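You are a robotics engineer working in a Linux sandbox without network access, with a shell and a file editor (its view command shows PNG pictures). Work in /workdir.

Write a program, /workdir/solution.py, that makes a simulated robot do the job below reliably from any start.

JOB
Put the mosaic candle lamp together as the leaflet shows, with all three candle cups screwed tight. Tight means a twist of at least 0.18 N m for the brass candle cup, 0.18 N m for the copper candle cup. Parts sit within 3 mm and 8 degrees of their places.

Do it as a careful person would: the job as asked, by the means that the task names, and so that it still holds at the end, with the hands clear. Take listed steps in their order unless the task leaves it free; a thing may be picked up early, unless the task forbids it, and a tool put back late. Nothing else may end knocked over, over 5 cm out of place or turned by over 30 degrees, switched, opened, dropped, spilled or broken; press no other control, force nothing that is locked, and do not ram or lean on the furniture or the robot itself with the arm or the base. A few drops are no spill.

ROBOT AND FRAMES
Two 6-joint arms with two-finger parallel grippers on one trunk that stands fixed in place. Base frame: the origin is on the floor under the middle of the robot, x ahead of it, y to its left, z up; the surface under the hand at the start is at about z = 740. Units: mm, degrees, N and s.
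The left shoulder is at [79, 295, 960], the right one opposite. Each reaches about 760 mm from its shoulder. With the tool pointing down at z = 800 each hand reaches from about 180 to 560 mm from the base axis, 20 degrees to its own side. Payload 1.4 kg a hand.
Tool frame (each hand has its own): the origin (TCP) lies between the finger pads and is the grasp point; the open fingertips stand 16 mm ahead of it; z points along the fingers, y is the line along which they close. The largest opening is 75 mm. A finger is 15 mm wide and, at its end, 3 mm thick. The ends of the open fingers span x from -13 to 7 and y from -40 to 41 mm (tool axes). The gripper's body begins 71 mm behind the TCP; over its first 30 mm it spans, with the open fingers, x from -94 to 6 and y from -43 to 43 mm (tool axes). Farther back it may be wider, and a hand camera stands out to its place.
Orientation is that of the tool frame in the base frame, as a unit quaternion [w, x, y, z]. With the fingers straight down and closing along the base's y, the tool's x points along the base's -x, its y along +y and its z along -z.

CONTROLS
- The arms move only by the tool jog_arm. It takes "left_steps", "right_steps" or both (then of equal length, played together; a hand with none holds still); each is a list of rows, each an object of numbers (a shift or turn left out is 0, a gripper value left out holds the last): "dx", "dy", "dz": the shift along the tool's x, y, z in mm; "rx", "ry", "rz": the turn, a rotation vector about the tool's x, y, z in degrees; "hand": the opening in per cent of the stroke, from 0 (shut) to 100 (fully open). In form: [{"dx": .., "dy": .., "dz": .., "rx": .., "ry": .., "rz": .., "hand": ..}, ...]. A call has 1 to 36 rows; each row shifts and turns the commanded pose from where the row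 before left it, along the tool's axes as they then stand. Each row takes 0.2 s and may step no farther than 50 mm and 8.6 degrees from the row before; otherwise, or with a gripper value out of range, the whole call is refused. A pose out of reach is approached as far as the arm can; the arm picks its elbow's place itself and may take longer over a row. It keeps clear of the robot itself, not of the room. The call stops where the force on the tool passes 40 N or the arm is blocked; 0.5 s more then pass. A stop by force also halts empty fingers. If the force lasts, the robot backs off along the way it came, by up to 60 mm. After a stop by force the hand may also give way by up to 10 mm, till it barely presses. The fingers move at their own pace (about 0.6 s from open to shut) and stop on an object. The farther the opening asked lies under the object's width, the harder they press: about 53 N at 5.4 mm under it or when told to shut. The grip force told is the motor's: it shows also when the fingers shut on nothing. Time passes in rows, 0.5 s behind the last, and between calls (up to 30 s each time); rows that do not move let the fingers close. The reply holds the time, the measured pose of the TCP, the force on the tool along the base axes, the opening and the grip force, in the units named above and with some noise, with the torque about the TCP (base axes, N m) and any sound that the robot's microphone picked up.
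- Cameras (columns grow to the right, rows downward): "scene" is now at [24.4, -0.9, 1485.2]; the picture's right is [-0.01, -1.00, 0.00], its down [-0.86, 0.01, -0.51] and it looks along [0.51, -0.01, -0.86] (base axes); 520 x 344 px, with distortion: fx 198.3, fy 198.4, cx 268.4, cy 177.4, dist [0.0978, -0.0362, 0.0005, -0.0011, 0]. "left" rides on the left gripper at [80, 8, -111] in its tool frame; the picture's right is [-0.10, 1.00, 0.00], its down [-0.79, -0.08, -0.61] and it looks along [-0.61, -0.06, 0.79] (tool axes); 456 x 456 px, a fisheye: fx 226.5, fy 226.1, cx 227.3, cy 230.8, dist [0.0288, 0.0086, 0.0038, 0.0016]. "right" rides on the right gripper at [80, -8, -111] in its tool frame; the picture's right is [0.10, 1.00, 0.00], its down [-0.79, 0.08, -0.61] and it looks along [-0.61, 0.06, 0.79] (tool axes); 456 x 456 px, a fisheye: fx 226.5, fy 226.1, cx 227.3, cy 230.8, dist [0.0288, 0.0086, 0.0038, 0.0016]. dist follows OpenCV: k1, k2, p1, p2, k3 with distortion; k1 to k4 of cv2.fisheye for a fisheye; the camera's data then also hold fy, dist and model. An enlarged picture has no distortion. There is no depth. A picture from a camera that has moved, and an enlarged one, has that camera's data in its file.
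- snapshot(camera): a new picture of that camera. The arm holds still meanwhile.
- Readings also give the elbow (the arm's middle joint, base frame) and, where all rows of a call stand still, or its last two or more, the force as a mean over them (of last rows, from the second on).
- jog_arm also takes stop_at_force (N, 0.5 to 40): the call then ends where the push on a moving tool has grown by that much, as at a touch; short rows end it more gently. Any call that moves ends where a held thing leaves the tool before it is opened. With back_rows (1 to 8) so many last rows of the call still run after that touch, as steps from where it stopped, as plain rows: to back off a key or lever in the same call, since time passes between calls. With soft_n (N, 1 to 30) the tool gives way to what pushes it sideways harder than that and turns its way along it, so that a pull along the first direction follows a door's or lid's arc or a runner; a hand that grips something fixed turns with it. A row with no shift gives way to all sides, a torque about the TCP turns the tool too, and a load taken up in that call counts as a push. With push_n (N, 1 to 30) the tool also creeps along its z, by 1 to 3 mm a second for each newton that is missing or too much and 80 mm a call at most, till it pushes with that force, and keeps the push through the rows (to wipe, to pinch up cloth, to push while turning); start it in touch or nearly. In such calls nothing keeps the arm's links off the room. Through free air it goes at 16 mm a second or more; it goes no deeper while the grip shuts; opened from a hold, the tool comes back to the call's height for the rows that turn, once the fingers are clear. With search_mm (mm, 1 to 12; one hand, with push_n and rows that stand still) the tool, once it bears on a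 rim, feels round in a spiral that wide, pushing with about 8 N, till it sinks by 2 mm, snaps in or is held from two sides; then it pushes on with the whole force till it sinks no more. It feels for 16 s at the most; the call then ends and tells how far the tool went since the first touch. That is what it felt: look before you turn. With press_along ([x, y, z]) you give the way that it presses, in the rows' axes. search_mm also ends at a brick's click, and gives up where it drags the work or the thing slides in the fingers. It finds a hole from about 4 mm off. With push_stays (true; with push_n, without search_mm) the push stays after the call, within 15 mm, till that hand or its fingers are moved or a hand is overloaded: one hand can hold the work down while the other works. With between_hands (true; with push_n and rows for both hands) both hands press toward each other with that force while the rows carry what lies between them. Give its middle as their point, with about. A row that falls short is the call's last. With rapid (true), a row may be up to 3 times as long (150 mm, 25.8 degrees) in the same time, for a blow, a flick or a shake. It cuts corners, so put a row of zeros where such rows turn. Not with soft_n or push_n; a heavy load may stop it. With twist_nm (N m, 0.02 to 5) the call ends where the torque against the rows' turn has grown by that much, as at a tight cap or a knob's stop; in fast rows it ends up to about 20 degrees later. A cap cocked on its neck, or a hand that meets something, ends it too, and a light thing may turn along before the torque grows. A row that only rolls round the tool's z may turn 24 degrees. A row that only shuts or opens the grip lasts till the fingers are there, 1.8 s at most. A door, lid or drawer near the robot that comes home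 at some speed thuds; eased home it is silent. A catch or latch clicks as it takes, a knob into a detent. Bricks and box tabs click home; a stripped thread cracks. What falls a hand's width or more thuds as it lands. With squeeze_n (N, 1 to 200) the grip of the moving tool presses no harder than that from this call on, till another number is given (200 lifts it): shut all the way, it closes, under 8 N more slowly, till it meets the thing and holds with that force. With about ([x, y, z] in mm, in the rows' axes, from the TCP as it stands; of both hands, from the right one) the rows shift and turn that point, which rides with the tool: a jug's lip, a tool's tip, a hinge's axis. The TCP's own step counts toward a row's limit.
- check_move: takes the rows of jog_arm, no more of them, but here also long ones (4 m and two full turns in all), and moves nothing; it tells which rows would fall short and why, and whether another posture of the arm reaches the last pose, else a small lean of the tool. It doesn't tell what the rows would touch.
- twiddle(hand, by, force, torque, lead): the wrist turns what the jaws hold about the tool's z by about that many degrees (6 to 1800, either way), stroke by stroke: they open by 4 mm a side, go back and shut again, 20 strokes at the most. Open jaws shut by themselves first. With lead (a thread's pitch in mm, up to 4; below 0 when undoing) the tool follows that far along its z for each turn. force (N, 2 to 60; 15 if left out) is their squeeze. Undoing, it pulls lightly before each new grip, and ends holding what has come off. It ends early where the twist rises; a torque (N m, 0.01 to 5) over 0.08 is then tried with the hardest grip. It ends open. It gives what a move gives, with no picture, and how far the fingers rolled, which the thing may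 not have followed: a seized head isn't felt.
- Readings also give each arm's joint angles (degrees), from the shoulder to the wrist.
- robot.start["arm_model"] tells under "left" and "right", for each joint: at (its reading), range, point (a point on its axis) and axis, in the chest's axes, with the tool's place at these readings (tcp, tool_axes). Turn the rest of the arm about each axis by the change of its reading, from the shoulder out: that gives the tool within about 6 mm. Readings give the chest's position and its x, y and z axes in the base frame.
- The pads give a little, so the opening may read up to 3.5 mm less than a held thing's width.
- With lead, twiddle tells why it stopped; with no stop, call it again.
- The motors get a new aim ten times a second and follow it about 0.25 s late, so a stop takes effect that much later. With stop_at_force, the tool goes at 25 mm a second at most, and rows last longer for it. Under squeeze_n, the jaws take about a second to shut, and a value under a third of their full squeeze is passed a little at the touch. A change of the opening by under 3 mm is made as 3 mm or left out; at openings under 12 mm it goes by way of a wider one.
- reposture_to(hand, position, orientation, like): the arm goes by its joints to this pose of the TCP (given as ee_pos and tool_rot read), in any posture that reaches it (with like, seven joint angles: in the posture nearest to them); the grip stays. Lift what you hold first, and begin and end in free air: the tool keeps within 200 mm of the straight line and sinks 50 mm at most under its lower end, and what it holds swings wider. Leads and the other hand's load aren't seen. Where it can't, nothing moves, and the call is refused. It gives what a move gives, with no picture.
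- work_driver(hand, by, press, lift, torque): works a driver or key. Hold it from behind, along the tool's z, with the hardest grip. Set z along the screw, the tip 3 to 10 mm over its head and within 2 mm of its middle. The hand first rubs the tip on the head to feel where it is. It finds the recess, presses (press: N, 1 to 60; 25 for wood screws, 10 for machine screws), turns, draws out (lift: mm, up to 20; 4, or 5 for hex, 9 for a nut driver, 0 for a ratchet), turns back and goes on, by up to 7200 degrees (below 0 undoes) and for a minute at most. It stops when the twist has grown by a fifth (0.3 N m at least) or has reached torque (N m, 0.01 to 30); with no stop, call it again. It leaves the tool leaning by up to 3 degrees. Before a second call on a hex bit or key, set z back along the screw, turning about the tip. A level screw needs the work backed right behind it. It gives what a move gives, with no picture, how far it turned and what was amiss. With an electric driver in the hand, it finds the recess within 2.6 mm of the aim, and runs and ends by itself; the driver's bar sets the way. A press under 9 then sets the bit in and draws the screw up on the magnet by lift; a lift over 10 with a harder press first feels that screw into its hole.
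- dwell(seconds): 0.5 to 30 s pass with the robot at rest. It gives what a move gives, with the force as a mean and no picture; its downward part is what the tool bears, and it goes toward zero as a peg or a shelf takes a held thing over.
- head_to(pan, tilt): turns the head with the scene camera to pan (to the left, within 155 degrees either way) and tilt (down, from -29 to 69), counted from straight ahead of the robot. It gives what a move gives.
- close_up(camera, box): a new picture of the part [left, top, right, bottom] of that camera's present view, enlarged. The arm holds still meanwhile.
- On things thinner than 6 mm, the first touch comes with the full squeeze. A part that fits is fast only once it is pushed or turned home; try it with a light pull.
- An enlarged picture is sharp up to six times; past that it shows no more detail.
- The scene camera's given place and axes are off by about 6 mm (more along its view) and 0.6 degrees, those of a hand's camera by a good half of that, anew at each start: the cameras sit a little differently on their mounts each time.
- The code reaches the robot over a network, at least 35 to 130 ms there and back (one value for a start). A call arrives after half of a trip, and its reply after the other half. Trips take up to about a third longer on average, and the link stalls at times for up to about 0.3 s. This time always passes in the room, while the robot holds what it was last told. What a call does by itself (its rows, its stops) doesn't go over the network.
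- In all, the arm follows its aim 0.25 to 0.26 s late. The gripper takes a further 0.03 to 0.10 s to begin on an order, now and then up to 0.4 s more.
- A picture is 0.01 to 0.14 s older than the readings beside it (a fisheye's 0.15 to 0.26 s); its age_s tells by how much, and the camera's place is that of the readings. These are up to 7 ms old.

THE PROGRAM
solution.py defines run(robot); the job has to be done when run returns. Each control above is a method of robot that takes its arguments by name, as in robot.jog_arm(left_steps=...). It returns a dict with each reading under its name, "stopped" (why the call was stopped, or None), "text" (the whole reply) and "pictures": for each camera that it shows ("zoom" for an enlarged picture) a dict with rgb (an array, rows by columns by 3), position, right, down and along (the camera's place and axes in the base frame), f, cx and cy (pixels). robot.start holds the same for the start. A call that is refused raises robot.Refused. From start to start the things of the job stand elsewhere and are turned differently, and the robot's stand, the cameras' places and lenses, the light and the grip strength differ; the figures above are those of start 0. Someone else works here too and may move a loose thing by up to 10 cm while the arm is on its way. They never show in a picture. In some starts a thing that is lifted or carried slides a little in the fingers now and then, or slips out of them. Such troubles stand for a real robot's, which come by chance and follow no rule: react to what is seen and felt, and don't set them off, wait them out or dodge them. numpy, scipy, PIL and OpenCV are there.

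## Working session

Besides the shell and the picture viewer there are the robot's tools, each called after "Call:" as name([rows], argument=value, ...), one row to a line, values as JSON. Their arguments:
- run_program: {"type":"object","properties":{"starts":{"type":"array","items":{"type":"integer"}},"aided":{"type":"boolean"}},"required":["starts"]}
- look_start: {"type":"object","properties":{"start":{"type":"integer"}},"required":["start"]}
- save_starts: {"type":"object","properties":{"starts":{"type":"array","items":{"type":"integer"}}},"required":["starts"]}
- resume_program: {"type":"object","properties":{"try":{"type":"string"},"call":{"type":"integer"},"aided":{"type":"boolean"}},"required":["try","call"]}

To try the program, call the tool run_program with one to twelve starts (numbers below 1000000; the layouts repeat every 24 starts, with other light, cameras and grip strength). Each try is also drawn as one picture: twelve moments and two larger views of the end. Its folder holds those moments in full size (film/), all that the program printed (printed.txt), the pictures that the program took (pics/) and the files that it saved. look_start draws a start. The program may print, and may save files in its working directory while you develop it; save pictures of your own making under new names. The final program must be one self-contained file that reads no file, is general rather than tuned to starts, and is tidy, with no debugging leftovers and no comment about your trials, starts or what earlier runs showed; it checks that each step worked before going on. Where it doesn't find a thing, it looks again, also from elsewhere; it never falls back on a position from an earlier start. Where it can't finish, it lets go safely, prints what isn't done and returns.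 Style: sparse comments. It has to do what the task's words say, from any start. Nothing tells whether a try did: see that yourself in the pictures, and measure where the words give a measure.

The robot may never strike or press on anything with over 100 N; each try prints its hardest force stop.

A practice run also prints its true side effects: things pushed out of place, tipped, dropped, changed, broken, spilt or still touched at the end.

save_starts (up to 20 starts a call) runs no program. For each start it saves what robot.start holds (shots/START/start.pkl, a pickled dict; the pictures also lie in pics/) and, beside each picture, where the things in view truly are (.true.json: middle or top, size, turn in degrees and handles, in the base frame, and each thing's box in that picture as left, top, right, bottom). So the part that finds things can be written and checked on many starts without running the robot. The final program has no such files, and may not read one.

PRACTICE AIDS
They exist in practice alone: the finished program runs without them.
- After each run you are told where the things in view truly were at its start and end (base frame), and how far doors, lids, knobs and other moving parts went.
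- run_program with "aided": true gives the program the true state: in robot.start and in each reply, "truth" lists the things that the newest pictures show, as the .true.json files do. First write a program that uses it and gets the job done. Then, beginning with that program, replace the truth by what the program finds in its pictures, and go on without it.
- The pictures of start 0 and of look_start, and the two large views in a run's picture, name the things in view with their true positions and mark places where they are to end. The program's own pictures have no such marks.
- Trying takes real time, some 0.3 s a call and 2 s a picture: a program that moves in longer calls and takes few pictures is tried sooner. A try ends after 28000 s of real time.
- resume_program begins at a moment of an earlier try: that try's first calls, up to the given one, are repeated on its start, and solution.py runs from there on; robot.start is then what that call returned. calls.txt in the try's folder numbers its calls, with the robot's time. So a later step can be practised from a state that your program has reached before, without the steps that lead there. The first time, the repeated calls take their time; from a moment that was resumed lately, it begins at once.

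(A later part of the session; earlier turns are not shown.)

```bash
cd /workdir && wc -l src/*.py && cat src/10_base.py src/20_shapes.py src/60_things.py
```

```text
   143 src/10_base.py
   134 src/20_shapes.py
   181 src/30_vision.py
    54 src/40_belief.py
   205 src/50_robot.py
    96 src/60_things.py
   168 src/62_scan.py
   114 src/65_space.py
   336 src/70_plan.py
   190 src/80_bench.py
   150 src/85_hands.py
   354 src/90_job.py
  2125 total
"""Assembles the mosaic candle lamp with two soft arms, guided by the cameras."""
import collections
import contextlib
import functools
import itertools

import cv2
import numpy as np
from scipy.spatial import ConvexHull
from scipy.spatial.transform import Rotation

TABLE = 740.0
SIDE = {"left": 1, "right": -1}
EX, EY, EZ = np.eye(3)
rad, deg, norm = np.radians, np.degrees, np.linalg.norm


class Trouble(Exception):
    """A step did not work; it may be tried again."""


MISHAPS = Trouble, ValueError, IndexError, cv2.error


# ---------------------------------------------------------------- poses (4 x 4)

def unit(v):
    return v / (norm(v, axis=-1, keepdims=True) + 1e-12)


def pose(p=(0, 0, 0), R=np.eye(3)):
    p, R = np.asarray(p, float), np.asarray(R, float)
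    T = np.zeros(np.broadcast_shapes(p.shape[:-1], R.shape[:-2]) + (4, 4))
    T[..., :3, :3], T[..., :3, 3], T[..., 3, 3] = R, p, 1
    return T


def spin(axis, angle):
    """Turn about the x, y or z axis (0, 1, 2), in radians."""
    c, s = np.cos(angle), np.sin(angle)
    T = np.tile(np.eye(4), np.shape(angle) + (1, 1))
    i, j = (axis + 1) % 3, (axis + 2) % 3
    T[..., i, i], T[..., i, j], T[..., j, i], T[..., j, j] = c, -s, s, c
    return T


def inv(T):
    R = np.swapaxes(T[..., :3, :3], -1, -2)
    return pose(-(R @ T[..., :3, 3:])[..., 0], R)


def apply(T, X):
    return np.asarray(X, float) @ np.swapaxes(T[..., :3, :3], -1, -2) + (T[..., None, :3, 3] if T.ndim > 2 else T[:3, 3])


def rotvec(T):
    return Rotation.from_matrix(T[..., :3, :3]).as_rotvec()


def nudge(x, pivot):
    """Motion that turns by x[3:] about the pivot and shifts by x[:3]."""
    R = Rotation.from_rotvec(x[3:]).as_matrix()
    return pose(pivot + x[:3] - R @ pivot, R)


def twist(T, pivot):
    return np.r_[apply(T, pivot) - pivot, rotvec(T)]


def between(A, B, t):
    t = np.asarray(t, float)[..., None]
    return pose(A[:3, 3] + t * (B - A)[:3, 3], A[:3, :3] @ Rotation.from_rotvec(t * rotvec(inv(A) @ B)).as_matrix())


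def swing(a, b):
    """Shortest rotation vector from direction a to direction b."""
    return unit(np.cross(a, b)) * np.arccos(np.clip(a @ b, -1, 1))


def lean(T):
    return deg(np.arccos(np.clip(T[2, 2], -1, 1)))


def heading(v):
    return np.arctan2(v[..., 1], v[..., 0])


def wrap(a, period=2 * np.pi):
    return (a + period / 2) % period - period / 2


def up(z):
    return pose(np.multiply.outer(z, EZ))


# ---------------------------------------------------------------- arm kinematics

Q_LOW, Q_HIGH = rad([-148, -88, 2, -88, 2, -118]), rad([173, 118, 175, 88, 178, 118])
UPPER_ARM, FOREARM, ELBOW_BEND = 264.0, np.hypot(245, 60), np.arctan2(60, 245)
TOOL = pose([166.3, 0, -44]) @ spin(1, np.pi / 2)
DOWN = spin(1, np.pi)


def shoulder(side):
    return np.array([60.0, 300 * side, 960])


def frames(side, q):
    """Frames of the six joints, then of the tool."""
    F = [pose(shoulder(side)) @ spin(2, -side * q[..., 0])]
    for offset, axis, angle in (([20, 0, 0], 1, q[..., 1]), ([0, 0, UPPER_ARM], 1, q[..., 2] - np.pi / 2),
                                ([245, 0, 60], 1, q[..., 3]), ([74, 0, 0], 2, side * (q[..., 4] - np.pi / 2)),
                                ([0, 0, 0], 0, -side * q[..., 5])):
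        F.append(F[-1] @ pose(offset) @ spin(axis, angle))
    return F + [F[-1] @ TOOL]


def joints(side, T, error=None):
    """Joint angles for tool poses, and the room left to the nearest limit in degrees."""
    x, y, z = (T[..., :3, k] for k in range(3))
    w = T[..., :3, 3] - 44 * x - 166.3 * z - shoulder(side)
    pan = heading(w)
    c, s = np.cos(pan), np.sin(pan)
    pitch = np.arctan2(-z[..., 2], z[..., 0] * c + z[..., 1] * s)
    yaw = np.arcsin(np.clip(z[..., 1] * c - z[..., 0] * s, -1, 1))
    out, high = np.hypot(w[..., 0], w[..., 1]) - 20 - 74 * np.cos(pitch), w[..., 2] + 74 * np.sin(pitch)
    cos = (out ** 2 + high ** 2 - UPPER_ARM ** 2 - FOREARM ** 2) / (2 * UPPER_ARM * FOREARM)
    bend = np.arccos(np.clip(cos, -1, 1))
    lift = np.arctan2(out, high) - np.arctan2(FOREARM * np.sin(bend), UPPER_ARM + FOREARM * np.cos(bend))
    top = np.stack([np.sin(pitch) * c, np.sin(pitch) * s, np.cos(pitch)], -1)
    roll = np.arctan2(-(y * top).sum(-1), -(x * top).sum(-1))
    elbow = bend + ELBOW_BEND
    q = np.stack([-side * pan, lift, elbow, pitch + np.pi / 2 - lift - elbow, np.pi / 2 + side * yaw, side * roll], -1)
    if error:
        q = q - error(q - error(q))
        bend = q[..., 2] - ELBOW_BEND
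    room = deg(np.minimum(q - Q_LOW, Q_HIGH - q).min(-1))
    return q, np.minimum(room, np.minimum(deg(bend) - 10, 25 + 100 * (1 - cos)) - 1000 * np.maximum(cos - 1, 0))


def aimed(yaw, tilt):
    """Tool attitude: fingers down, then swung toward the heading yaw by tilt."""
    return spin(2, yaw) @ spin(1, -tilt) @ DOWN


# ---------------------------------------------------------------- shapes

def box_corners(low, high):
    return np.where(np.indices((2, 2, 2)).reshape(3, -1).T, high, low)


class Lathe:
    """Turned part. The outline runs anticlockwise in (radius, height, mark); a mark of 1 is a
    ring that shows, 0 shows only on the silhouette, -1 is never relied on."""

    def __init__(self, *outline):
        outline = np.array(outline, float)
        self.P, self.mark = outline[:, :2], outline[:, 2]
        step = np.roll(self.P, -1, 0) - self.P
        self.length, self.normal = norm(step, axis=1), unit(step[:, ::-1] * [1, -1])
        (_, z0), (r, z1) = self.P.min(0), self.P.max(0)
        self.low, self.high = np.array([-r, -r, z0]), np.array([r, r, z1])
        grid = np.zeros((int((z1 - z0) * 5) + 12, int(r * 5) + 12), np.uint8)
        cv2.fillPoly(grid, [np.round((self.P - [0, z0 - 1]) * 80).astype(np.int32)], 1, shift=4)
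        self.grid = cv2.erode(grid, np.ones((3, 3), np.uint8)) > 0
        rings = [apply(spin(2, np.linspace(0, 2 * np.pi, 21)), [[r, 0, z]])[:, 0] for r, z in self.P]
        self.pieces = [np.vstack([rings[i - 1], rings[i]]) for i in range(len(rings)) if self.normal[i - 1, 0] > .05]

    def inside(self, X):
        i = ((X[..., 2] - self.low[2] + 1) * 5 + .5).astype(int).clip(0, self.grid.shape[0] - 1)
        j = (np.hypot(X[..., 0], X[..., 1]) * 5 + .5).astype(int).clip(0, self.grid.shape[1] - 1)
        return self.grid[i, j]

    def edges(self, eye, step):
        """Points and tangents of the rings and silhouette lines seen from the eye."""
        away, toward = np.hypot(eye[0], eye[1]) + 1e-9, heading(eye)
        out = [np.zeros((0, 6))]
        for i, (r, z) in enumerate(self.P):
            n, m, j = self.normal[i], self.normal[i - 1], (i + 1) % len(self.P)
            if r > 1 and self.mark[i] >= 0:
                a = np.linspace(0, 2 * np.pi, max(16, int(2 * np.pi * r / step)), endpoint=False)
                u = away * np.cos(a - toward) - r
                f, g = n[0] * u + n[1] * (eye[2] - z) > 0, m[0] * u + m[1] * (eye[2] - z) > 0
                a = a[f | g if self.mark[i] else f ^ g]
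                out.append(np.c_[r * np.cos(a), r * np.sin(a), 0 * a + z, -np.sin(a), np.cos(a), 0 * a])
            if n[0] > .05 and max(self.mark[i], self.mark[j]) >= 0:
                cos = (r - n[1] * (eye[2] - z) / n[0]) / away
                count = int(self.length[i] / step + .5)
                if abs(cos) < .97 and count:
                    rr, zz = (self.P[i] + np.outer((np.arange(count) + .5) / count, self.P[j] - self.P[i])).T
                    for a in (toward + np.arccos(cos), toward - np.arccos(cos)):
                        along = [-n[1] * np.cos(a), -n[1] * np.sin(a), n[0]]
                        out.append(np.c_[rr * np.cos(a), rr * np.sin(a), zz, np.tile(along, (count, 1))])
        return np.vstack(out)


class Block:
    """Box, maybe with a square hole down its middle; axes names the directions of its useful edges."""

    def __init__(self, low, high, hole=0, axes=(0, 1, 2)):
        self.low, self.high, self.hole, self.axes = np.array(low, float), np.array(high, float), hole, axes
        self.pieces = [box_corners(self.low, self.high)]

    def inside(self, X):
        solid = ((X > self.low + .25) & (X < self.high - .25)).all(-1)
        return solid & (np.abs(X[..., :2]).max(-1) > self.hole + .25) if self.hole else solid

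    def edges(self, eye, step):
        boxes = [(self.low, self.high, self.axes)]
        if self.hole:
            boxes.append((np.r_[-self.hole, -self.hole, self.high[2]], np.r_[self.hole, self.hole, self.high[2]], (0, 1)))
        out = []
        for low, high, axes in boxes:
            for k in axes:
                i, j = (k + 1) % 3, (k + 2) % 3
                count = max(2, int((high - low)[k] / step))
                for a in {low[i], high[i]}:
                    for b in {low[j], high[j]}:
                        line = np.zeros((count, 6))
                        line[:, i], line[:, j], line[:, 3 + k] = a, b, 1
                        line[:, k] = np.linspace(low[k] + 1, high[k] - 1, count)
                        out.append(line)
        return np.vstack(out)


class Wire:
    """Outline that hides nothing."""

    def __init__(self, corners):
        self.P, self.low, self.high = corners, corners.min(0), corners.max(0)

    def inside(self, X):
        return np.zeros(X.shape[:-1], bool)

    def edges(self, eye, step):
        return np.array([(*p, *unit(b - a)) for a, b in zip(self.P, self.P[1:]) for p in np.linspace(a, b, 9)[1::2]])


def hides(shape, X, eye):
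    """Which points lie behind the shape, both in the shape's frame."""
    d = unit(eye - X) + 1e-9
    a, b = (shape.low - X) / d, (shape.high - X) / d
    near, far = np.maximum(np.minimum(a, b).max(1), .5), np.minimum(np.maximum(a, b).min(1), norm(eye - X, axis=1))
    hit = far > near
    t = near[hit, None] + (far - near)[hit, None] * np.linspace(0, 1, 48)
    hit[hit] = shape.inside(X[hit, None] + d[hit, None] * t[..., None]).any(1)
    return hit


FINGERTIP = np.array([(-23.7, 0, -9.3), (-16, 0, 2.4), (-10.5, 0, 8.9), (-6, 0, 13.4), (0, 0, 15.4), (7, 0, 14.6), (7, 1.9, 15.4), (7, 2.8, 13.9),
                      (7, 3.4, 8.9), (7, 4.1, 3.1), (7, 5.4, -4.9), (7, 6.7, -11.6), (7, 8.2, -15.9), (7, 11.5, -23.6)])
ARM_REACH = 95.0
HERE = np.eye(4)
BAR_END = Lathe((0, 0, 0), (16, 0, 0), (16, 11, 0), (15.2, 12, 1), (0, 12, 0))
STUD = Lathe((0, 12, -1), (3.8, 12, 0), (3.8, 15, 0), (2.9, 15, -1), (2.9, 24.3, 0), (2.3, 25, 1), (0, 25, 0))
FOOT_BASE = Lathe((0, 0, 0), (72, 0, 0), (72, 7, 0), (68, 11.5, 0), (45, 19, 0), (22, 25, 0), (22, 32, 1), (0, 32, 0))
ROD_SQUARE = Block((-4, -4, 32), (4, 4, 114), axes=(2,))
ROD_ROUND = Lathe((0, 114, -1), (3.9, 114, 0), (3.9, 171.5, 0), (3.1, 172.5, 1), (0, 172.5, 0))
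SHAPES = {
    "foot": [(FOOT_BASE, HERE), (ROD_SQUARE, HERE), (ROD_ROUND, HERE)],
    "bell": [(Lathe((6, 0, 1), (20.8, 0, 0), (20.8, 7, 0), (21.6, 8.5, 0), (20.8, 9.3, 1), (13.4, 18.5, 0), (13.9, 26, 1), (6, 26, 1)), HERE)],
    "ball": [(Lathe((6, 0, 1), (13.1, 0, 0), (21.7, 8, 0), (22.9, 10.5, 1), (25.2, 16, 0), (25.2, 28, 0), (22.9, 33.5, 1), (21.7, 36, 1),
                    (13.1, 44, 1), (6, 44, 1)), HERE)],
    "bar": [(Block((-15, -16, 0), (15, 16, 12), hole=4.4), HERE)]
    + [(Block((x, -7.3, 0), (x + 66, 7.3, 11.6), axes=(0,)), HERE) for x in (-81, 15)]
    + [(shape, pose([x, 0, 0])) for x in (-ARM_REACH, ARM_REACH) for shape in (BAR_END, STUD)],
    "column": [(Lathe((4.2, 0, 1), (14, 0, 0), (14, 9, 1), (9.2, 14, 1), (9.2, 31, 0), (14, 36, 0), (14, 45, 1), (4.2, 45, 1)), HERE)],
    "pan": [(Lathe((4.2, 0, 0), (28.8, 0, 0), (29.3, 10.5, 0), (29.9, 11.2, 0), (29.1, 12, 0), (27, 12, 0), (26.1, 4, -1), (4.2, 4, 1)), HERE)],
    "cup": [(Lathe((4, 0, 1), (12.9, 0, 1), (12.9, 31, 0), (14.2, 34, 1), (10.8, 34, 1), (10, 30, -1), (10, 16, -1), (3.3, 16, -1)), HERE)],
    "candle": [(Lathe((0, 0, 0), (9.1, 0, 0), (9.1, 39.5, 0), (.7, 43.5, -1), (.7, 48, 0), (0, 48, 0)), HERE)],
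    "shade": [(Lathe((21, 0, -1), (24.2, 0, 0), (24.7, 10, 0), (28, 20, 0), (29.6, 30, 0), (30.1, 38, 0), (29.4, 46, 0), (27.4, 56, 0),
                     (23.9, 66, 0), (22.2, 72, 0), (22.8, 80, 1), (18.8, 80, 1), (22, 40, -1)), HERE)],
    "leaflet": [(Block((-4, -222, 0), (30, 222, 315)), spin(1, rad(30))), (Block((0, -222, 0), (210, 222, 15)), HERE)],
}
EXTENT = {kind: (np.min([T[:3, 3] + s.low for s, T in parts], 0), np.max([T[:3, 3] + s.high for s, T in parts], 0))
          for kind, parts in SHAPES.items()}
HEIGHT = {kind: high[2] for kind, (_, high) in EXTENT.items()}


# ---------------------------------------------------------------- things, and looking at them

PLAY = np.square([.8, .8, 1, *rad([.12, .12, .12])])


class Thing:
    """A part. Its seat is its pose on what carries it: an arm, another part, or else its own
    place (x, y, turn) on the table."""

    def __init__(self, belief, kind, colour):
        self.belief, self.kind, self.colour = belief, kind, colour
        self.slot, self.seat, self.carrier, self.fitted = belief.add(np.zeros(3), np.ones(3)), HERE, None, False
        self.bound_for, self.grips_tried = None, collections.Counter()

    def __str__(self):
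        return f"{self.colour} {self.kind}"

    def put(self, base, seat=HERE, doubt=2):
        self.seat, self.carrier = seat, None
        self.belief.reset(self.slot, [*base[:2, 3], heading(base[:3, 0])], 0)
        self.loosen(doubt)

    def loosen(self, doubt):
        turns = .02 if self.lying or self.kind == "bar" else .002 * (self.kind == "foot")
        self.belief.P[self.slot, self.slot] += np.square([doubt, doubt, doubt * turns])

    def model(self, x):
        return pose([x[0], x[1], TABLE]) @ spin(2, x[2]) @ self.seat

    @property
    def T(self):
        if self.carrier is None:
            return self.model(self.belief.x[self.slot])
        return (self.carrier.tool if isinstance(self.carrier, Arm) else self.carrier.T) @ self.seat

    @property
    def bodies(self):
        return solids(self.kind, self.T)

    @property
    def middle(self):
        return apply(self.T, [0, 0, HEIGHT[self.kind] / 2])

    @property
    def lying(self):
        return abs(self.T[2, 2]) < .9

    @property
    def raised(self):
        return self.T[2, 3] > TABLE + 45

    def corners(self, margin=0):
        low, high = EXTENT[self.kind]
        return apply(self.T, box_corners(low - margin, high + margin))

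    def spread(self, view, pivot):
        """How the thing's pose in the view depends on the belief, and how uncertain it is."""
        H = self.belief.slopes(self.slot, self.model, pivot) - self.belief.slopes(view.slot, view.model, pivot)
        return H, H @ self.belief.P @ H.T + np.diag(PLAY)


class Fingers(Thing):
    """An arm's own fingertips, which show how its camera sits."""

    def __init__(self, arm):
        self.belief, self.slot, self.carrier = arm.rig.belief, arm.slot, None
        self.model = functools.partial(true_tool, arm.side, arm.q)
        self.wires = [Wire((FINGERTIP + [0, arm.gap / 2, 0]) * [1, side, 1]) for side in (1, -1)]

    def learn(self, arm):
        view = arm.close_up(apply(self.T, np.vstack([wire.P for wire in self.wires]) * 1.15))
        view.screens = ()
        fit = Sighting([view], self, [(wire, self.T) for wire in self.wires], self.T[:3, 3], search=7)
        if fit.match > .5 and fit.surprise < 5:
            fit.accept()


class Sighting(Fit):
    """Fit of bodies that go with a thing to views taken from one place."""

    def __init__(self, views, thing, bodies, pivot, others=(), search=0, start=HERE):
        for view in views:
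            view.T = view.model(thing.belief.x[view.slot])
        self.thing, (self.H, self.spread) = thing, thing.spread(views[0], pivot)
        super().__init__(views, bodies, pivot, self.spread, search, others, start=start)
        self.found, self.left = twist(self.M, pivot), np.linalg.inv(self.info / 4 + self.prior)
        self.surprise = np.sqrt(self.found @ self.prior @ self.found)

    def accept(self):
        """Learns from the fit, and gives the thing's pose just as it was seen."""
        view, belief = self.views[0], self.thing.belief
        seen = inv(view.T) @ self.M @ self.thing.T
        belief.learn(self.H, self.spread, self.found, self.left)
        return view.model(belief.x[view.slot]) @ seen
```

```bash
cd /workdir && cat src/70_plan.py
```

```text
# ---------------------------------------------------------------- choosing grips and places

NEVER = 1e3
TRAIL = 150.0  # a towed bar swings about a point this far behind the hand
TURNS = spin(2, rad(np.arange(0, 360, 10.0)))
TURNS_LYING = rad([-110, -50, 0, 50, 110, 180])
# The leaflet's steps: part, colour, side of the lamp, height of its seat, height of what it has to pass over.
STEPS = [("bell", "brass", 0, 32, 173), ("ball", "painted", 0, 58, 173), ("bar", "brass", 0, 102, 173), ("column", "brass", 0, 114, 173),
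         ("pan", "brass", 1, 114, 127), ("pan", "brass", -1, 114, 127), ("pan", "brass", 0, 159, 173),
         ("cup", "brass", 1, 118, 127), ("cup", "brass", -1, 118, 127), ("cup", "copper", 0, 163, 173),
         ("candle", "white", 1, 134, 152), ("candle", "white", -1, 134, 152), ("candle", "white", 0, 179, 197),
         ("shade", "blue", 1, 118, 182), ("shade", "blue", -1, 118, 182), ("shade", "red", 0, 163, 227)]
# Per kind: height on the part, the point along the finger that meets it, and the width there.
HOLDS = {
    "foot": [(60, 0, 8), (90, 0, 8), (104, 0, 8)],
    "bell": [(5, 11, 43)],
    "ball": [(22, 0, 50), (24, 10, 50)],
    "bar": [(6, 11, 32)],
    "column": [(22, 0, 28), (40, 9, 28)],
    "pan": [(7, 11, 59.5)],
    "cup": [(22, 8, 27)],
    "candle": [(32, 9, 18), (35, 12, 18)],
    "shade": [(39, 0, 60), (76, 9, 45)],
}
# Tilts of the hand with which a part may go onto the lamp: least, best, most.
FITTING_TILT = {"bell": (-30, -22, -15), "ball": (-30, -20, -10), "bar": (-15, -5, 0), "column": (-10, 5, 30), "pan": (-15, 0, 35),
                "candle": (-15, 0, 42), "shade": (-10, 10, 60)}


class Grip:
    """A way of holding a part: T is the tool's pose in the part's frame."""

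    def __init__(self, T, width, cost=0.0, fitting=NEVER, spare=14):
        self.T, self.width, self.cost, self.fitting = T, width, cost, fitting
        self.opening, self.key = min(width + spare, STROKE), T.round(1).tobytes()


class Move:
    """One carrying of a part: hold is the tool's pose on the part, place the tool's pose at the end,
    goal the part's."""

    def __init__(self, cost, arm, grip, hold, place, goal, final=False):
        self.cost, self.arm, self.grip, self.hold, self.place, self.goal, self.final = cost, arm, grip, hold, place, goal, final


def pinch(height, tilt, depth, middle=1):
    return up(height) @ aimed(0, rad(tilt)) @ pose([-middle, 0, -depth])


def off_floor(T, floor=2):
    return up(max(0, floor - (apply(T, FINGER_SPHERES[:, :3])[:, 2] - FINGER_SPHERES[:, 3]).min())) @ T


def grips(kind):
    out = [Grip(pinch(27, 0, 0, 0), 28, 0, 0)] if kind == "cup" else []
    low, best, high = FITTING_TILT.get(kind, (0, 0, -1))
    for k, (height, depth, width) in enumerate(HOLDS[kind]):
        for tilt in {best, -30, -15, 0, 15, 30, 42, 50, 56, 61, 66, 72}:
            fitting = abs(tilt - best) / 25 if k == 0 and low <= tilt <= high else NEVER
            out.append(Grip(off_floor(pinch(height, tilt, depth)), width, k + abs(tilt) / 100, fitting))
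    return out


def lying_grips(kind):
    if kind in ("bar", "pan"):
        return []
    height, _, width = HOLDS[kind][0]
    depth, length = 12 if kind == "candle" else 8, HEIGHT[kind]
    out = [Grip(pinch(height, way * tilt, depth), width, abs(tilt - 90) / 200, spare=20)
           for tilt in (140, 125, 110, 90, 70, 55, 48, 44, 40) for way in (1, -1)]
    out += [Grip(pinch(length / 2 + way * (length / 2 - 8), tilt - way * 90, 11), width, 2, spare=26) for tilt in (46, 52, 55, 58) for way in (1, -1)]
    if kind == "cup":
        ends = up(length / 2) @ spin(1, -np.pi / 2)
        out += [Grip(ends @ spin(2, turn) @ pinch(0, tilt, depth), length, 1.5) for tilt in (0, 25, 45, 54) for turn in rad([-90, 90])]
    return out


def towing_grips():
    """Grips on the bar's +x end: by the disc, or else by the stud."""
    end = pose([ARM_REACH, 0, 0])
    return [Grip(end @ spin(2, rad(turn + flip)) @ off_floor(pinch(6, tilt, 11)), 32, abs(turn) / 60)
            for turn in (-30, -15, 0, 15, 30) for flip in (0, 180) for tilt in (15, 30, 42, 50)] + [
        Grip(end @ turn @ off_floor(pinch(19, tilt, 11), 14), 8, 2) for turn in TURNS[::2] for tilt in (30, 42, 50, 56)]


def likenesses(kind, T):
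    """Poses that a part at T may be taken to have, and what each costs."""
    if kind == "bar":
        return T @ TURNS[::18], np.zeros(2)
    if abs(T[2, 2]) > .9:
        return T @ TURNS, np.abs(wrap(np.arange(0, 360, 10), 90)) / 30 * (kind == "foot")
    return T @ spin(2, heading(T[2, :2])) @ TURNS[::18], np.zeros(2)


def effort(arm, tools, opening, rows, lifts, care=1):
    """Cost of having the tool at each of these poses and at these heights above them."""
    cost, hand = np.full(len(tools), NEVER), hand_spheres(opening)
    poses = up(np.array(lifts, float))[:, None] @ tools
    ok = np.flatnonzero(joints(arm.side, poses)[1].min(0) > -12)
    ok = ok[over_table(carried(hand, tools[ok])) > 1] if len(ok) else ok
    if len(ok):
        q, room = arm.solve(poses[:, ok])
        room = room.min(0)
        ok, q, room = ok[room > 0], q[:, room > 0], room[room > 0]
    if len(ok):
        S = np.concatenate([carried(hand, poses[:, ok].reshape(-1, 4, 4)), forearm(arm.side, q.reshape(-1, 6))], 1)
        clear = clearance(S, np.vstack([rows, parked(-arm.side)]), 16).reshape(len(lifts), -1).min(0)
        cost[ok] = np.where(clear > 0, care * 25 / (np.minimum(room, 30) + 3) + 12 / (clear.clip(0) + 2), NEVER)
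    return cost


def lifts_for(kind):
    return np.linspace(0, 140 if kind == "foot" else 100, 4)


def across(T):
    """The foot's pose, counted so that its x is the one of its four directions that runs most nearly left."""
    return T @ spin(2, np.pi / 2 + wrap(heading(T[:3, 0]), np.pi / 2) - heading(T[:3, 0]))


def lamp_room(T):
    """The floor space that the finished lamp takes."""
    return np.array([(*T[:2, 3], heading(across(T)[:3, 0]), a, 0, r, TABLE, 1000) for a, r in ((0, 76), (ARM_REACH, 36))])


def lamp_blocks(T):
    return np.vstack([blocks("foot", T, 5)] + [blocks(kind, across(T) @ pose([side * ARM_REACH, 0, z]), 5) for kind, _, side, z, _ in STEPS])


def awkwardness(T):
    return ((T[0, 3] - 288) / 25) ** 2 + (T[1, 3] / 40) ** 2 + (deg(wrap(heading(T[:3, 0]), np.pi / 2)) / 22) ** 2


def hand_space(tools):
    """Blocks round a hand at these poses, to keep other things out of."""
    return np.array([(*apply(T, X)[:2], 0, 0, 0, r, TABLE, 1000) for T in tools for X, r in (([0, 0, 0], 35), ([-44, 0, -90], 65), ([86, 0, -120], 25))])


class Planner:
    """Knows what is where, and finds ways through it."""

    def __init__(self, rig):
        self.rig, self.things, self.leaflets, self.foot, self.site = rig, [], [], None, None

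    def loose(self):
        return [thing for thing in self.things if thing.carrier is None and not thing.fitted and thing is not self.foot]

    def lamp(self):
        return [thing for thing in self.things if thing.fitted]

    def rows(self, skip=(), close=()):
        rows = [ROBOT_BODY] + [blocks("leaflet", T, 12) for T in self.leaflets]
        rows += [blocks(thing.kind, thing.T, 1 if thing in close else 5) for thing in self.things
                 if thing not in skip and not isinstance(thing.carrier, Arm)]
        return np.vstack(rows)

    def touched(self, S, things):
        return [thing for thing in things if clearance(S, blocks(thing.kind, thing.T, 5), 10).min() < 4]

    def ways(self, thing):
        return grips(thing.kind) + ([] if thing.T[2, 2] > .9 and thing.carrier is None else lying_grips(thing.kind))

    def holds(self, kind, T, ways, rows, wanted=True, entry=None, askew=(0,)):
        """Per arm and grip, the cost of holding a part at T and the best tool pose for it."""
        rows = np.vstack([rows, blocks(kind, T, 1)])
        lifts = np.linspace(0, entry, 5) if entry else lifts_for(kind)
        poses, extra = likenesses(kind, T)
        extra, turns = np.add.outer(np.abs(askew) / 4, extra).ravel(), spin(2, rad(askew))[:, None]
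        costs, best = np.full((2, len(ways)), NEVER), np.zeros((2, len(ways), 4, 4))
        for a, g in np.argwhere(np.broadcast_to(wanted, costs.shape)):
            tools = poses @ ways[g].T
            pads = pose(apply(tools, [[0, 0, 9]])[:, 0])
            tools = (pads @ turns @ inv(pads) @ tools).reshape(-1, 4, 4)
            cost = effort(self.rig.arms[a], tools, ways[g].opening, rows, lifts, 2 if entry else 1) + extra
            costs[a, g], best[a, g] = cost.min(), tools[cost.argmin()]
        return costs, best

    def spots(self, thing, keep_out):
        """Free places for a part, well within reach and spread out."""
        turns = TURNS[:18:3] if thing.kind == "bar" else TURNS[:1]
        grid = np.stack(np.meshgrid(np.arange(240, 570, 20), np.arange(-460, 470, 20), TABLE), -1).reshape(-1, 3)
        poses = (pose(grid)[:, None] @ turns).reshape(-1, 4, 4)
        room = clearance(carried(SKIN[thing.kind], poses), np.vstack([self.rows([thing]), lamp_room(self.site), *keep_out]), 60)
        away = norm(np.abs(poses[:, :2, 3]) - [340, 230], axis=1)
        out = []
        for k in np.argsort(away / 5 - room):
            if room[k] > 14 and all(norm(poses[k, :2, 3] - T[:2, 3]) > 65 for T in out):
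                out.append(poses[k])
        lying = [T @ spin(2, heading(shoulder(side) - T[:3, 3]) + turn) @ resting(thing.kind, pitch)
                 for pitch in PITCHES[thing.kind] if pitch % 180 and thing.T[2, 2] < .9
                 for side in SIDE.values() for T in [T for T in out if side * T[1, 3] > 0][:8 if side * thing.T[1, 3] > 0 else 2]
                 for turn in TURNS_LYING]
        return out[:26] + lying

    def carry(self, thing, target=None, entry=None, keep_out=()):
        """The next move that brings a part to the target on the lamp, maybe by way of the table.
        Without a target the part is only got out of the way."""
        kind, ways, rows, moves = thing.kind, self.ways(thing), self.rows([thing], self.lamp() if thing.raised else ()), []
        if thing.carrier is None:
            straight = self.holds(kind, thing.T, ways, rows)
            skew = self.holds(kind, thing.T, ways, rows, askew=(0, -10, 10, -20, 20)) if thing.lying else straight
        else:
            ways.append(Grip(inv(thing.seat), thing.carrier.gap + 2))
            costs = np.full((2, len(ways)), NEVER)
            costs[self.rig.arms.index(thing.carrier), -1] = 0
            straight = skew = costs, np.broadcast_to(thing.carrier.tool, costs.shape + (4, 4))
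        toll, last = np.array([(grip.cost + 4, grip.fitting) for grip in ways]).T

        def offer(costs, places, goal, final=False):
            here, picks = straight if goal[2, 2] > .9 else skew
            here = here + [[3 * thing.grips_tried[arm.name, grip.key] for grip in ways] for arm in self.rig.arms]
            a, g = np.unravel_index((here + costs).argmin(), costs.shape)
            moves.append(Move((here + costs)[a, g], self.rig.arms[a], ways[g], inv(thing.T) @ picks[a, g], places[a, g], goal, final))

        if target is None:
            rows = np.vstack([rows, lamp_blocks(self.site)])
        else:
            fits, places = self.holds(kind, target, ways, self.rows([thing], self.lamp()), last < NEVER, entry)
            last = last + fits
            offer(toll + last, places, target, True)
        spots = [] if skew[0].min() >= NEVER or moves and moves[0].cost < last.min() + 13 else self.spots(thing, keep_out)
        if spots:
            wanted = ((skew[0] < NEVER) | (last < NEVER)).any(0) | (thing.T[2, 2] < .9)
            there, places = map(np.array, zip(*[self.holds(kind, T, ways, rows, wanted) for T in spots]))
            finish = (there + toll + last).min((1, 2)) + [NEVER * (T[2, 2] < .9) for T in spots]
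            legs = (there[:, None] + there + toll).min((2, 3))
            for _ in range(2):
                finish = np.minimum(finish, (legs + finish).min(1))
            for k, T in enumerate(spots):
                offer(there[k] + toll + min(finish[k], 200 if thing.carrier else NEVER), places[k], T)
        best = min(moves, key=lambda move: move.cost, default=None)
        return best if best and best.cost < NEVER else None

    def crowding(self, thing):
        """The fewest neighbours that keep the hands from a part, and the space that has to be cleared."""
        others, ways = [other for other in self.loose() if other is not thing], self.ways(thing)
        costs, tools = self.holds(thing.kind, thing.T, ways, self.rows(self.loose()), askew=(0, -20, 20) if thing.lying else (0,))
        options = []
        for a, g in np.argwhere(costs < NEVER):
            found = self.touched(carried(hand_spheres(ways[g].opening), up(lifts_for(thing.kind)) @ tools[a, g]), others)
            if found:
                options.append((costs[a, g] + 4 * len(found), found, hand_space([tools[a, g]])))
        return min(options, key=lambda option: option[0], default=(0, [], None))[1:]

    def trapped(self):
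        """Parts that could not be reached any more once the lamp stands."""
        rows = np.vstack([self.rows(self.things), lamp_blocks(self.site)])
        return [thing for thing in self.loose() if norm((thing.T - self.site)[:2, 3]) < 240 and thing.kind != "bar"
                and self.holds(thing.kind, thing.T, self.ways(thing), rows)[0].min() > 6]

    def drag(self, thing, ways, paths, costs):
        """The best way to slide a part along one of the paths, the things in its way, and the space it needs."""
        kind, loose, lifts = thing.kind, [other for other in self.loose() if other is not thing], lifts_for(thing.kind)
        fixed, start = self.rows([thing, *loose]), paths[0][0]
        poses, extra = likenesses(kind, start) if kind == "foot" else (start[None], 0)
        starts = []
        for arm, grip in itertools.product(self.rig.arms, ways):
            cost = effort(arm, poses @ grip.T, grip.opening, np.vstack([fixed, blocks(kind, start)]), lifts) + extra
            cost += grip.cost + 3 * thing.grips_tried[arm.name, grip.key]
            starts += [(cost[k], arm, grip, inv(start) @ poses[k] @ grip.T) for k in np.argsort(cost)[:3] if cost[k] < NEVER]
        starts = sorted(starts, key=lambda each: each[0])[:14]
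        spaces = [np.vstack([blocks(kind, T)[0] + [0, 0, 0, 0, 0, 9 * (kind == "bar"), 0, 0] for T in path]
                            + ([lamp_room(path[-1])] if kind == "foot" else [])) for path in paths]
        skins = [carried(SKIN[other.kind], other.T[None]) for other in loose]
        blockers = [{other for other, S in zip(loose, skins) if clearance(S, space, 30)[0] < 16} for space in spaces]
        best = (NEVER, None, [], None)
        for k in np.argsort([cost + 4 * len(found) for cost, found in zip(costs, blockers)]) if starts else ():
            if costs[k] + 4 * len(blockers[k]) + starts[0][0] + 2 > best[0]:
                break
            clear = clearance(carried(SKIN[kind], paths[k]), fixed)
            for cost, arm, grip, hold in starts if clear.min() >= min(5, clear[0]) else ():
                tools = paths[k] @ hold
                cost += costs[k] + effort(arm, tools[-1:], grip.opening, fixed, lifts)[0]
                if cost < best[0] and effort(arm, tools[1:-1:2], grip.width, fixed, [0]).max() < NEVER:
                    S = carried(hand_spheres(grip.opening), np.vstack([tools, up(lifts) @ tools[0], up(lifts) @ tools[-1]]))
                    found = blockers[k] | set(self.touched(S, loose))
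                    if cost + 4 * len(found) < best[0]:
                        move = Move(cost, arm, grip, inv(thing.T) @ tools[0], tools[1:], paths[k][-1] @ inv(start) @ thing.T)
                        best = (cost + 4 * len(found), move, [other for other in loose if other in found], np.vstack([spaces[k], hand_space(tools)]))
        return best

    def drag_foot(self):
        """Plans to slide the foot to where both arms can work on the lamp from above."""
        T = self.foot.T
        goals = [pose([x, y, TABLE]) @ spin(2, heading(T[:3, 0]) + rad(turn))
                 for x in (270, 290, 310, 330) for y in range(-60, 61, 30) for turn in range(-45, 46, 15)]
        paths = [between(T, goal, np.linspace(0, 1, 12)) for goal in goals]
        return self.drag(self.foot, grips("foot"), paths, [awkwardness(goal) for goal in goals])[1:]

    def drag_bar(self, bar):
        """Plans to tow the bar by one end to where a hand can get at its middle."""
        ways, plans = grips("bar"), []
        holds = np.array([turn @ grip.T for grip in ways for turn in TURNS[::18]])
        tolls = np.repeat([5 * (grip.fitting >= NEVER) + grip.cost for grip in ways], 2)
        for start in bar.T @ TURNS[::18]:
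            paths, costs = [], []
            for angle, length in itertools.product(rad(np.arange(-105, 106, 15)), range(60, 330, 40)):
                pulled = np.linspace(0, length, 12)
                turned = angle - 2 * np.arctan(np.tan(angle / 2) * np.exp(-pulled / TRAIL))
                path = start @ pose(np.outer(pulled, [np.cos(angle), np.sin(angle), 0]) + EX * ARM_REACH) @ spin(2, turned) @ pose(-EX * ARM_REACH)
                tools = up(np.array([[0], [100]])) @ path[-1] @ holds
                room = np.max([joints(arm.side, tools)[1].min(0) for arm in self.rig.arms], 0)
                cost = np.where(room > 8, 25 / room.clip(8, 30) + tolls, NEVER).min()
                if cost < NEVER and clearance(carried(SKIN["bar"], path[-1:]), lamp_room(self.site))[0] > 15:
                    paths.append(path)
                    costs.append(cost + length / 100)
            plans += [self.drag(bar, towing_grips(), paths, costs)] if paths else []
        return min(plans, key=lambda plan: plan[0], default=(0, None, [], None))[1:]

    def route(self, arm, goal, opening):
        """Joint angles through which the arm gets to the goal, well over everything on the table."""
        rows = np.vstack([self.rows(), parked(-arm.side), (500, 0, 0, 900, 900, 0, TABLE, TABLE + (80 if self.things else 175))])
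        spheres = hand_spheres(opening)
        if arm.load:
            spheres = np.vstack([spheres, carried(SKIN[arm.load.kind], arm.load.seat)])

        def clear(a, b):
            q = np.linspace(a, b, int(deg(np.abs(b - a).max()) / 2.5) + 2)
            tools = true_tool(arm.side, q, arm.errors)
            return clearance(np.concatenate([carried(spheres, tools), forearm(arm.side, q)], 1), rows, 16).min()

        folds = [rad([0, -back, back * fold, 0, 0, 0]) for back in (5, 10, 17, 25, 35, 50) for fold in (0, .6, 1.2)]
        ends = []
        for q in (arm.q, goal):
            raised, room = arm.solve(pose([[out, 0, z] for z in (0, 30, 70) for out in (0, 40)][1:]) @ true_tool(arm.side, q, arm.errors))
            least = min(clear(q, q) - 1.5, 12)
            vias = [via for via in (*(q + folds), *raised[room > 0]) if (via > Q_LOW).all() and clear(q, via) >= least]
            ends.append([(0, q, least)] + [(norm(via - q), via, 12) for via in vias])
        pairs = sorted(itertools.product(*ends), key=lambda pair: pair[0][0] + pair[1][0])
        for floor in (6, 0):
            for (_, a, least_a), (_, b, least_b) in pairs:
                if clear(a, b) >= max(min(least_a, least_b), floor):
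                    return [a, b, goal]
        raise Trouble(f"no free way for the {arm.name} arm")
```

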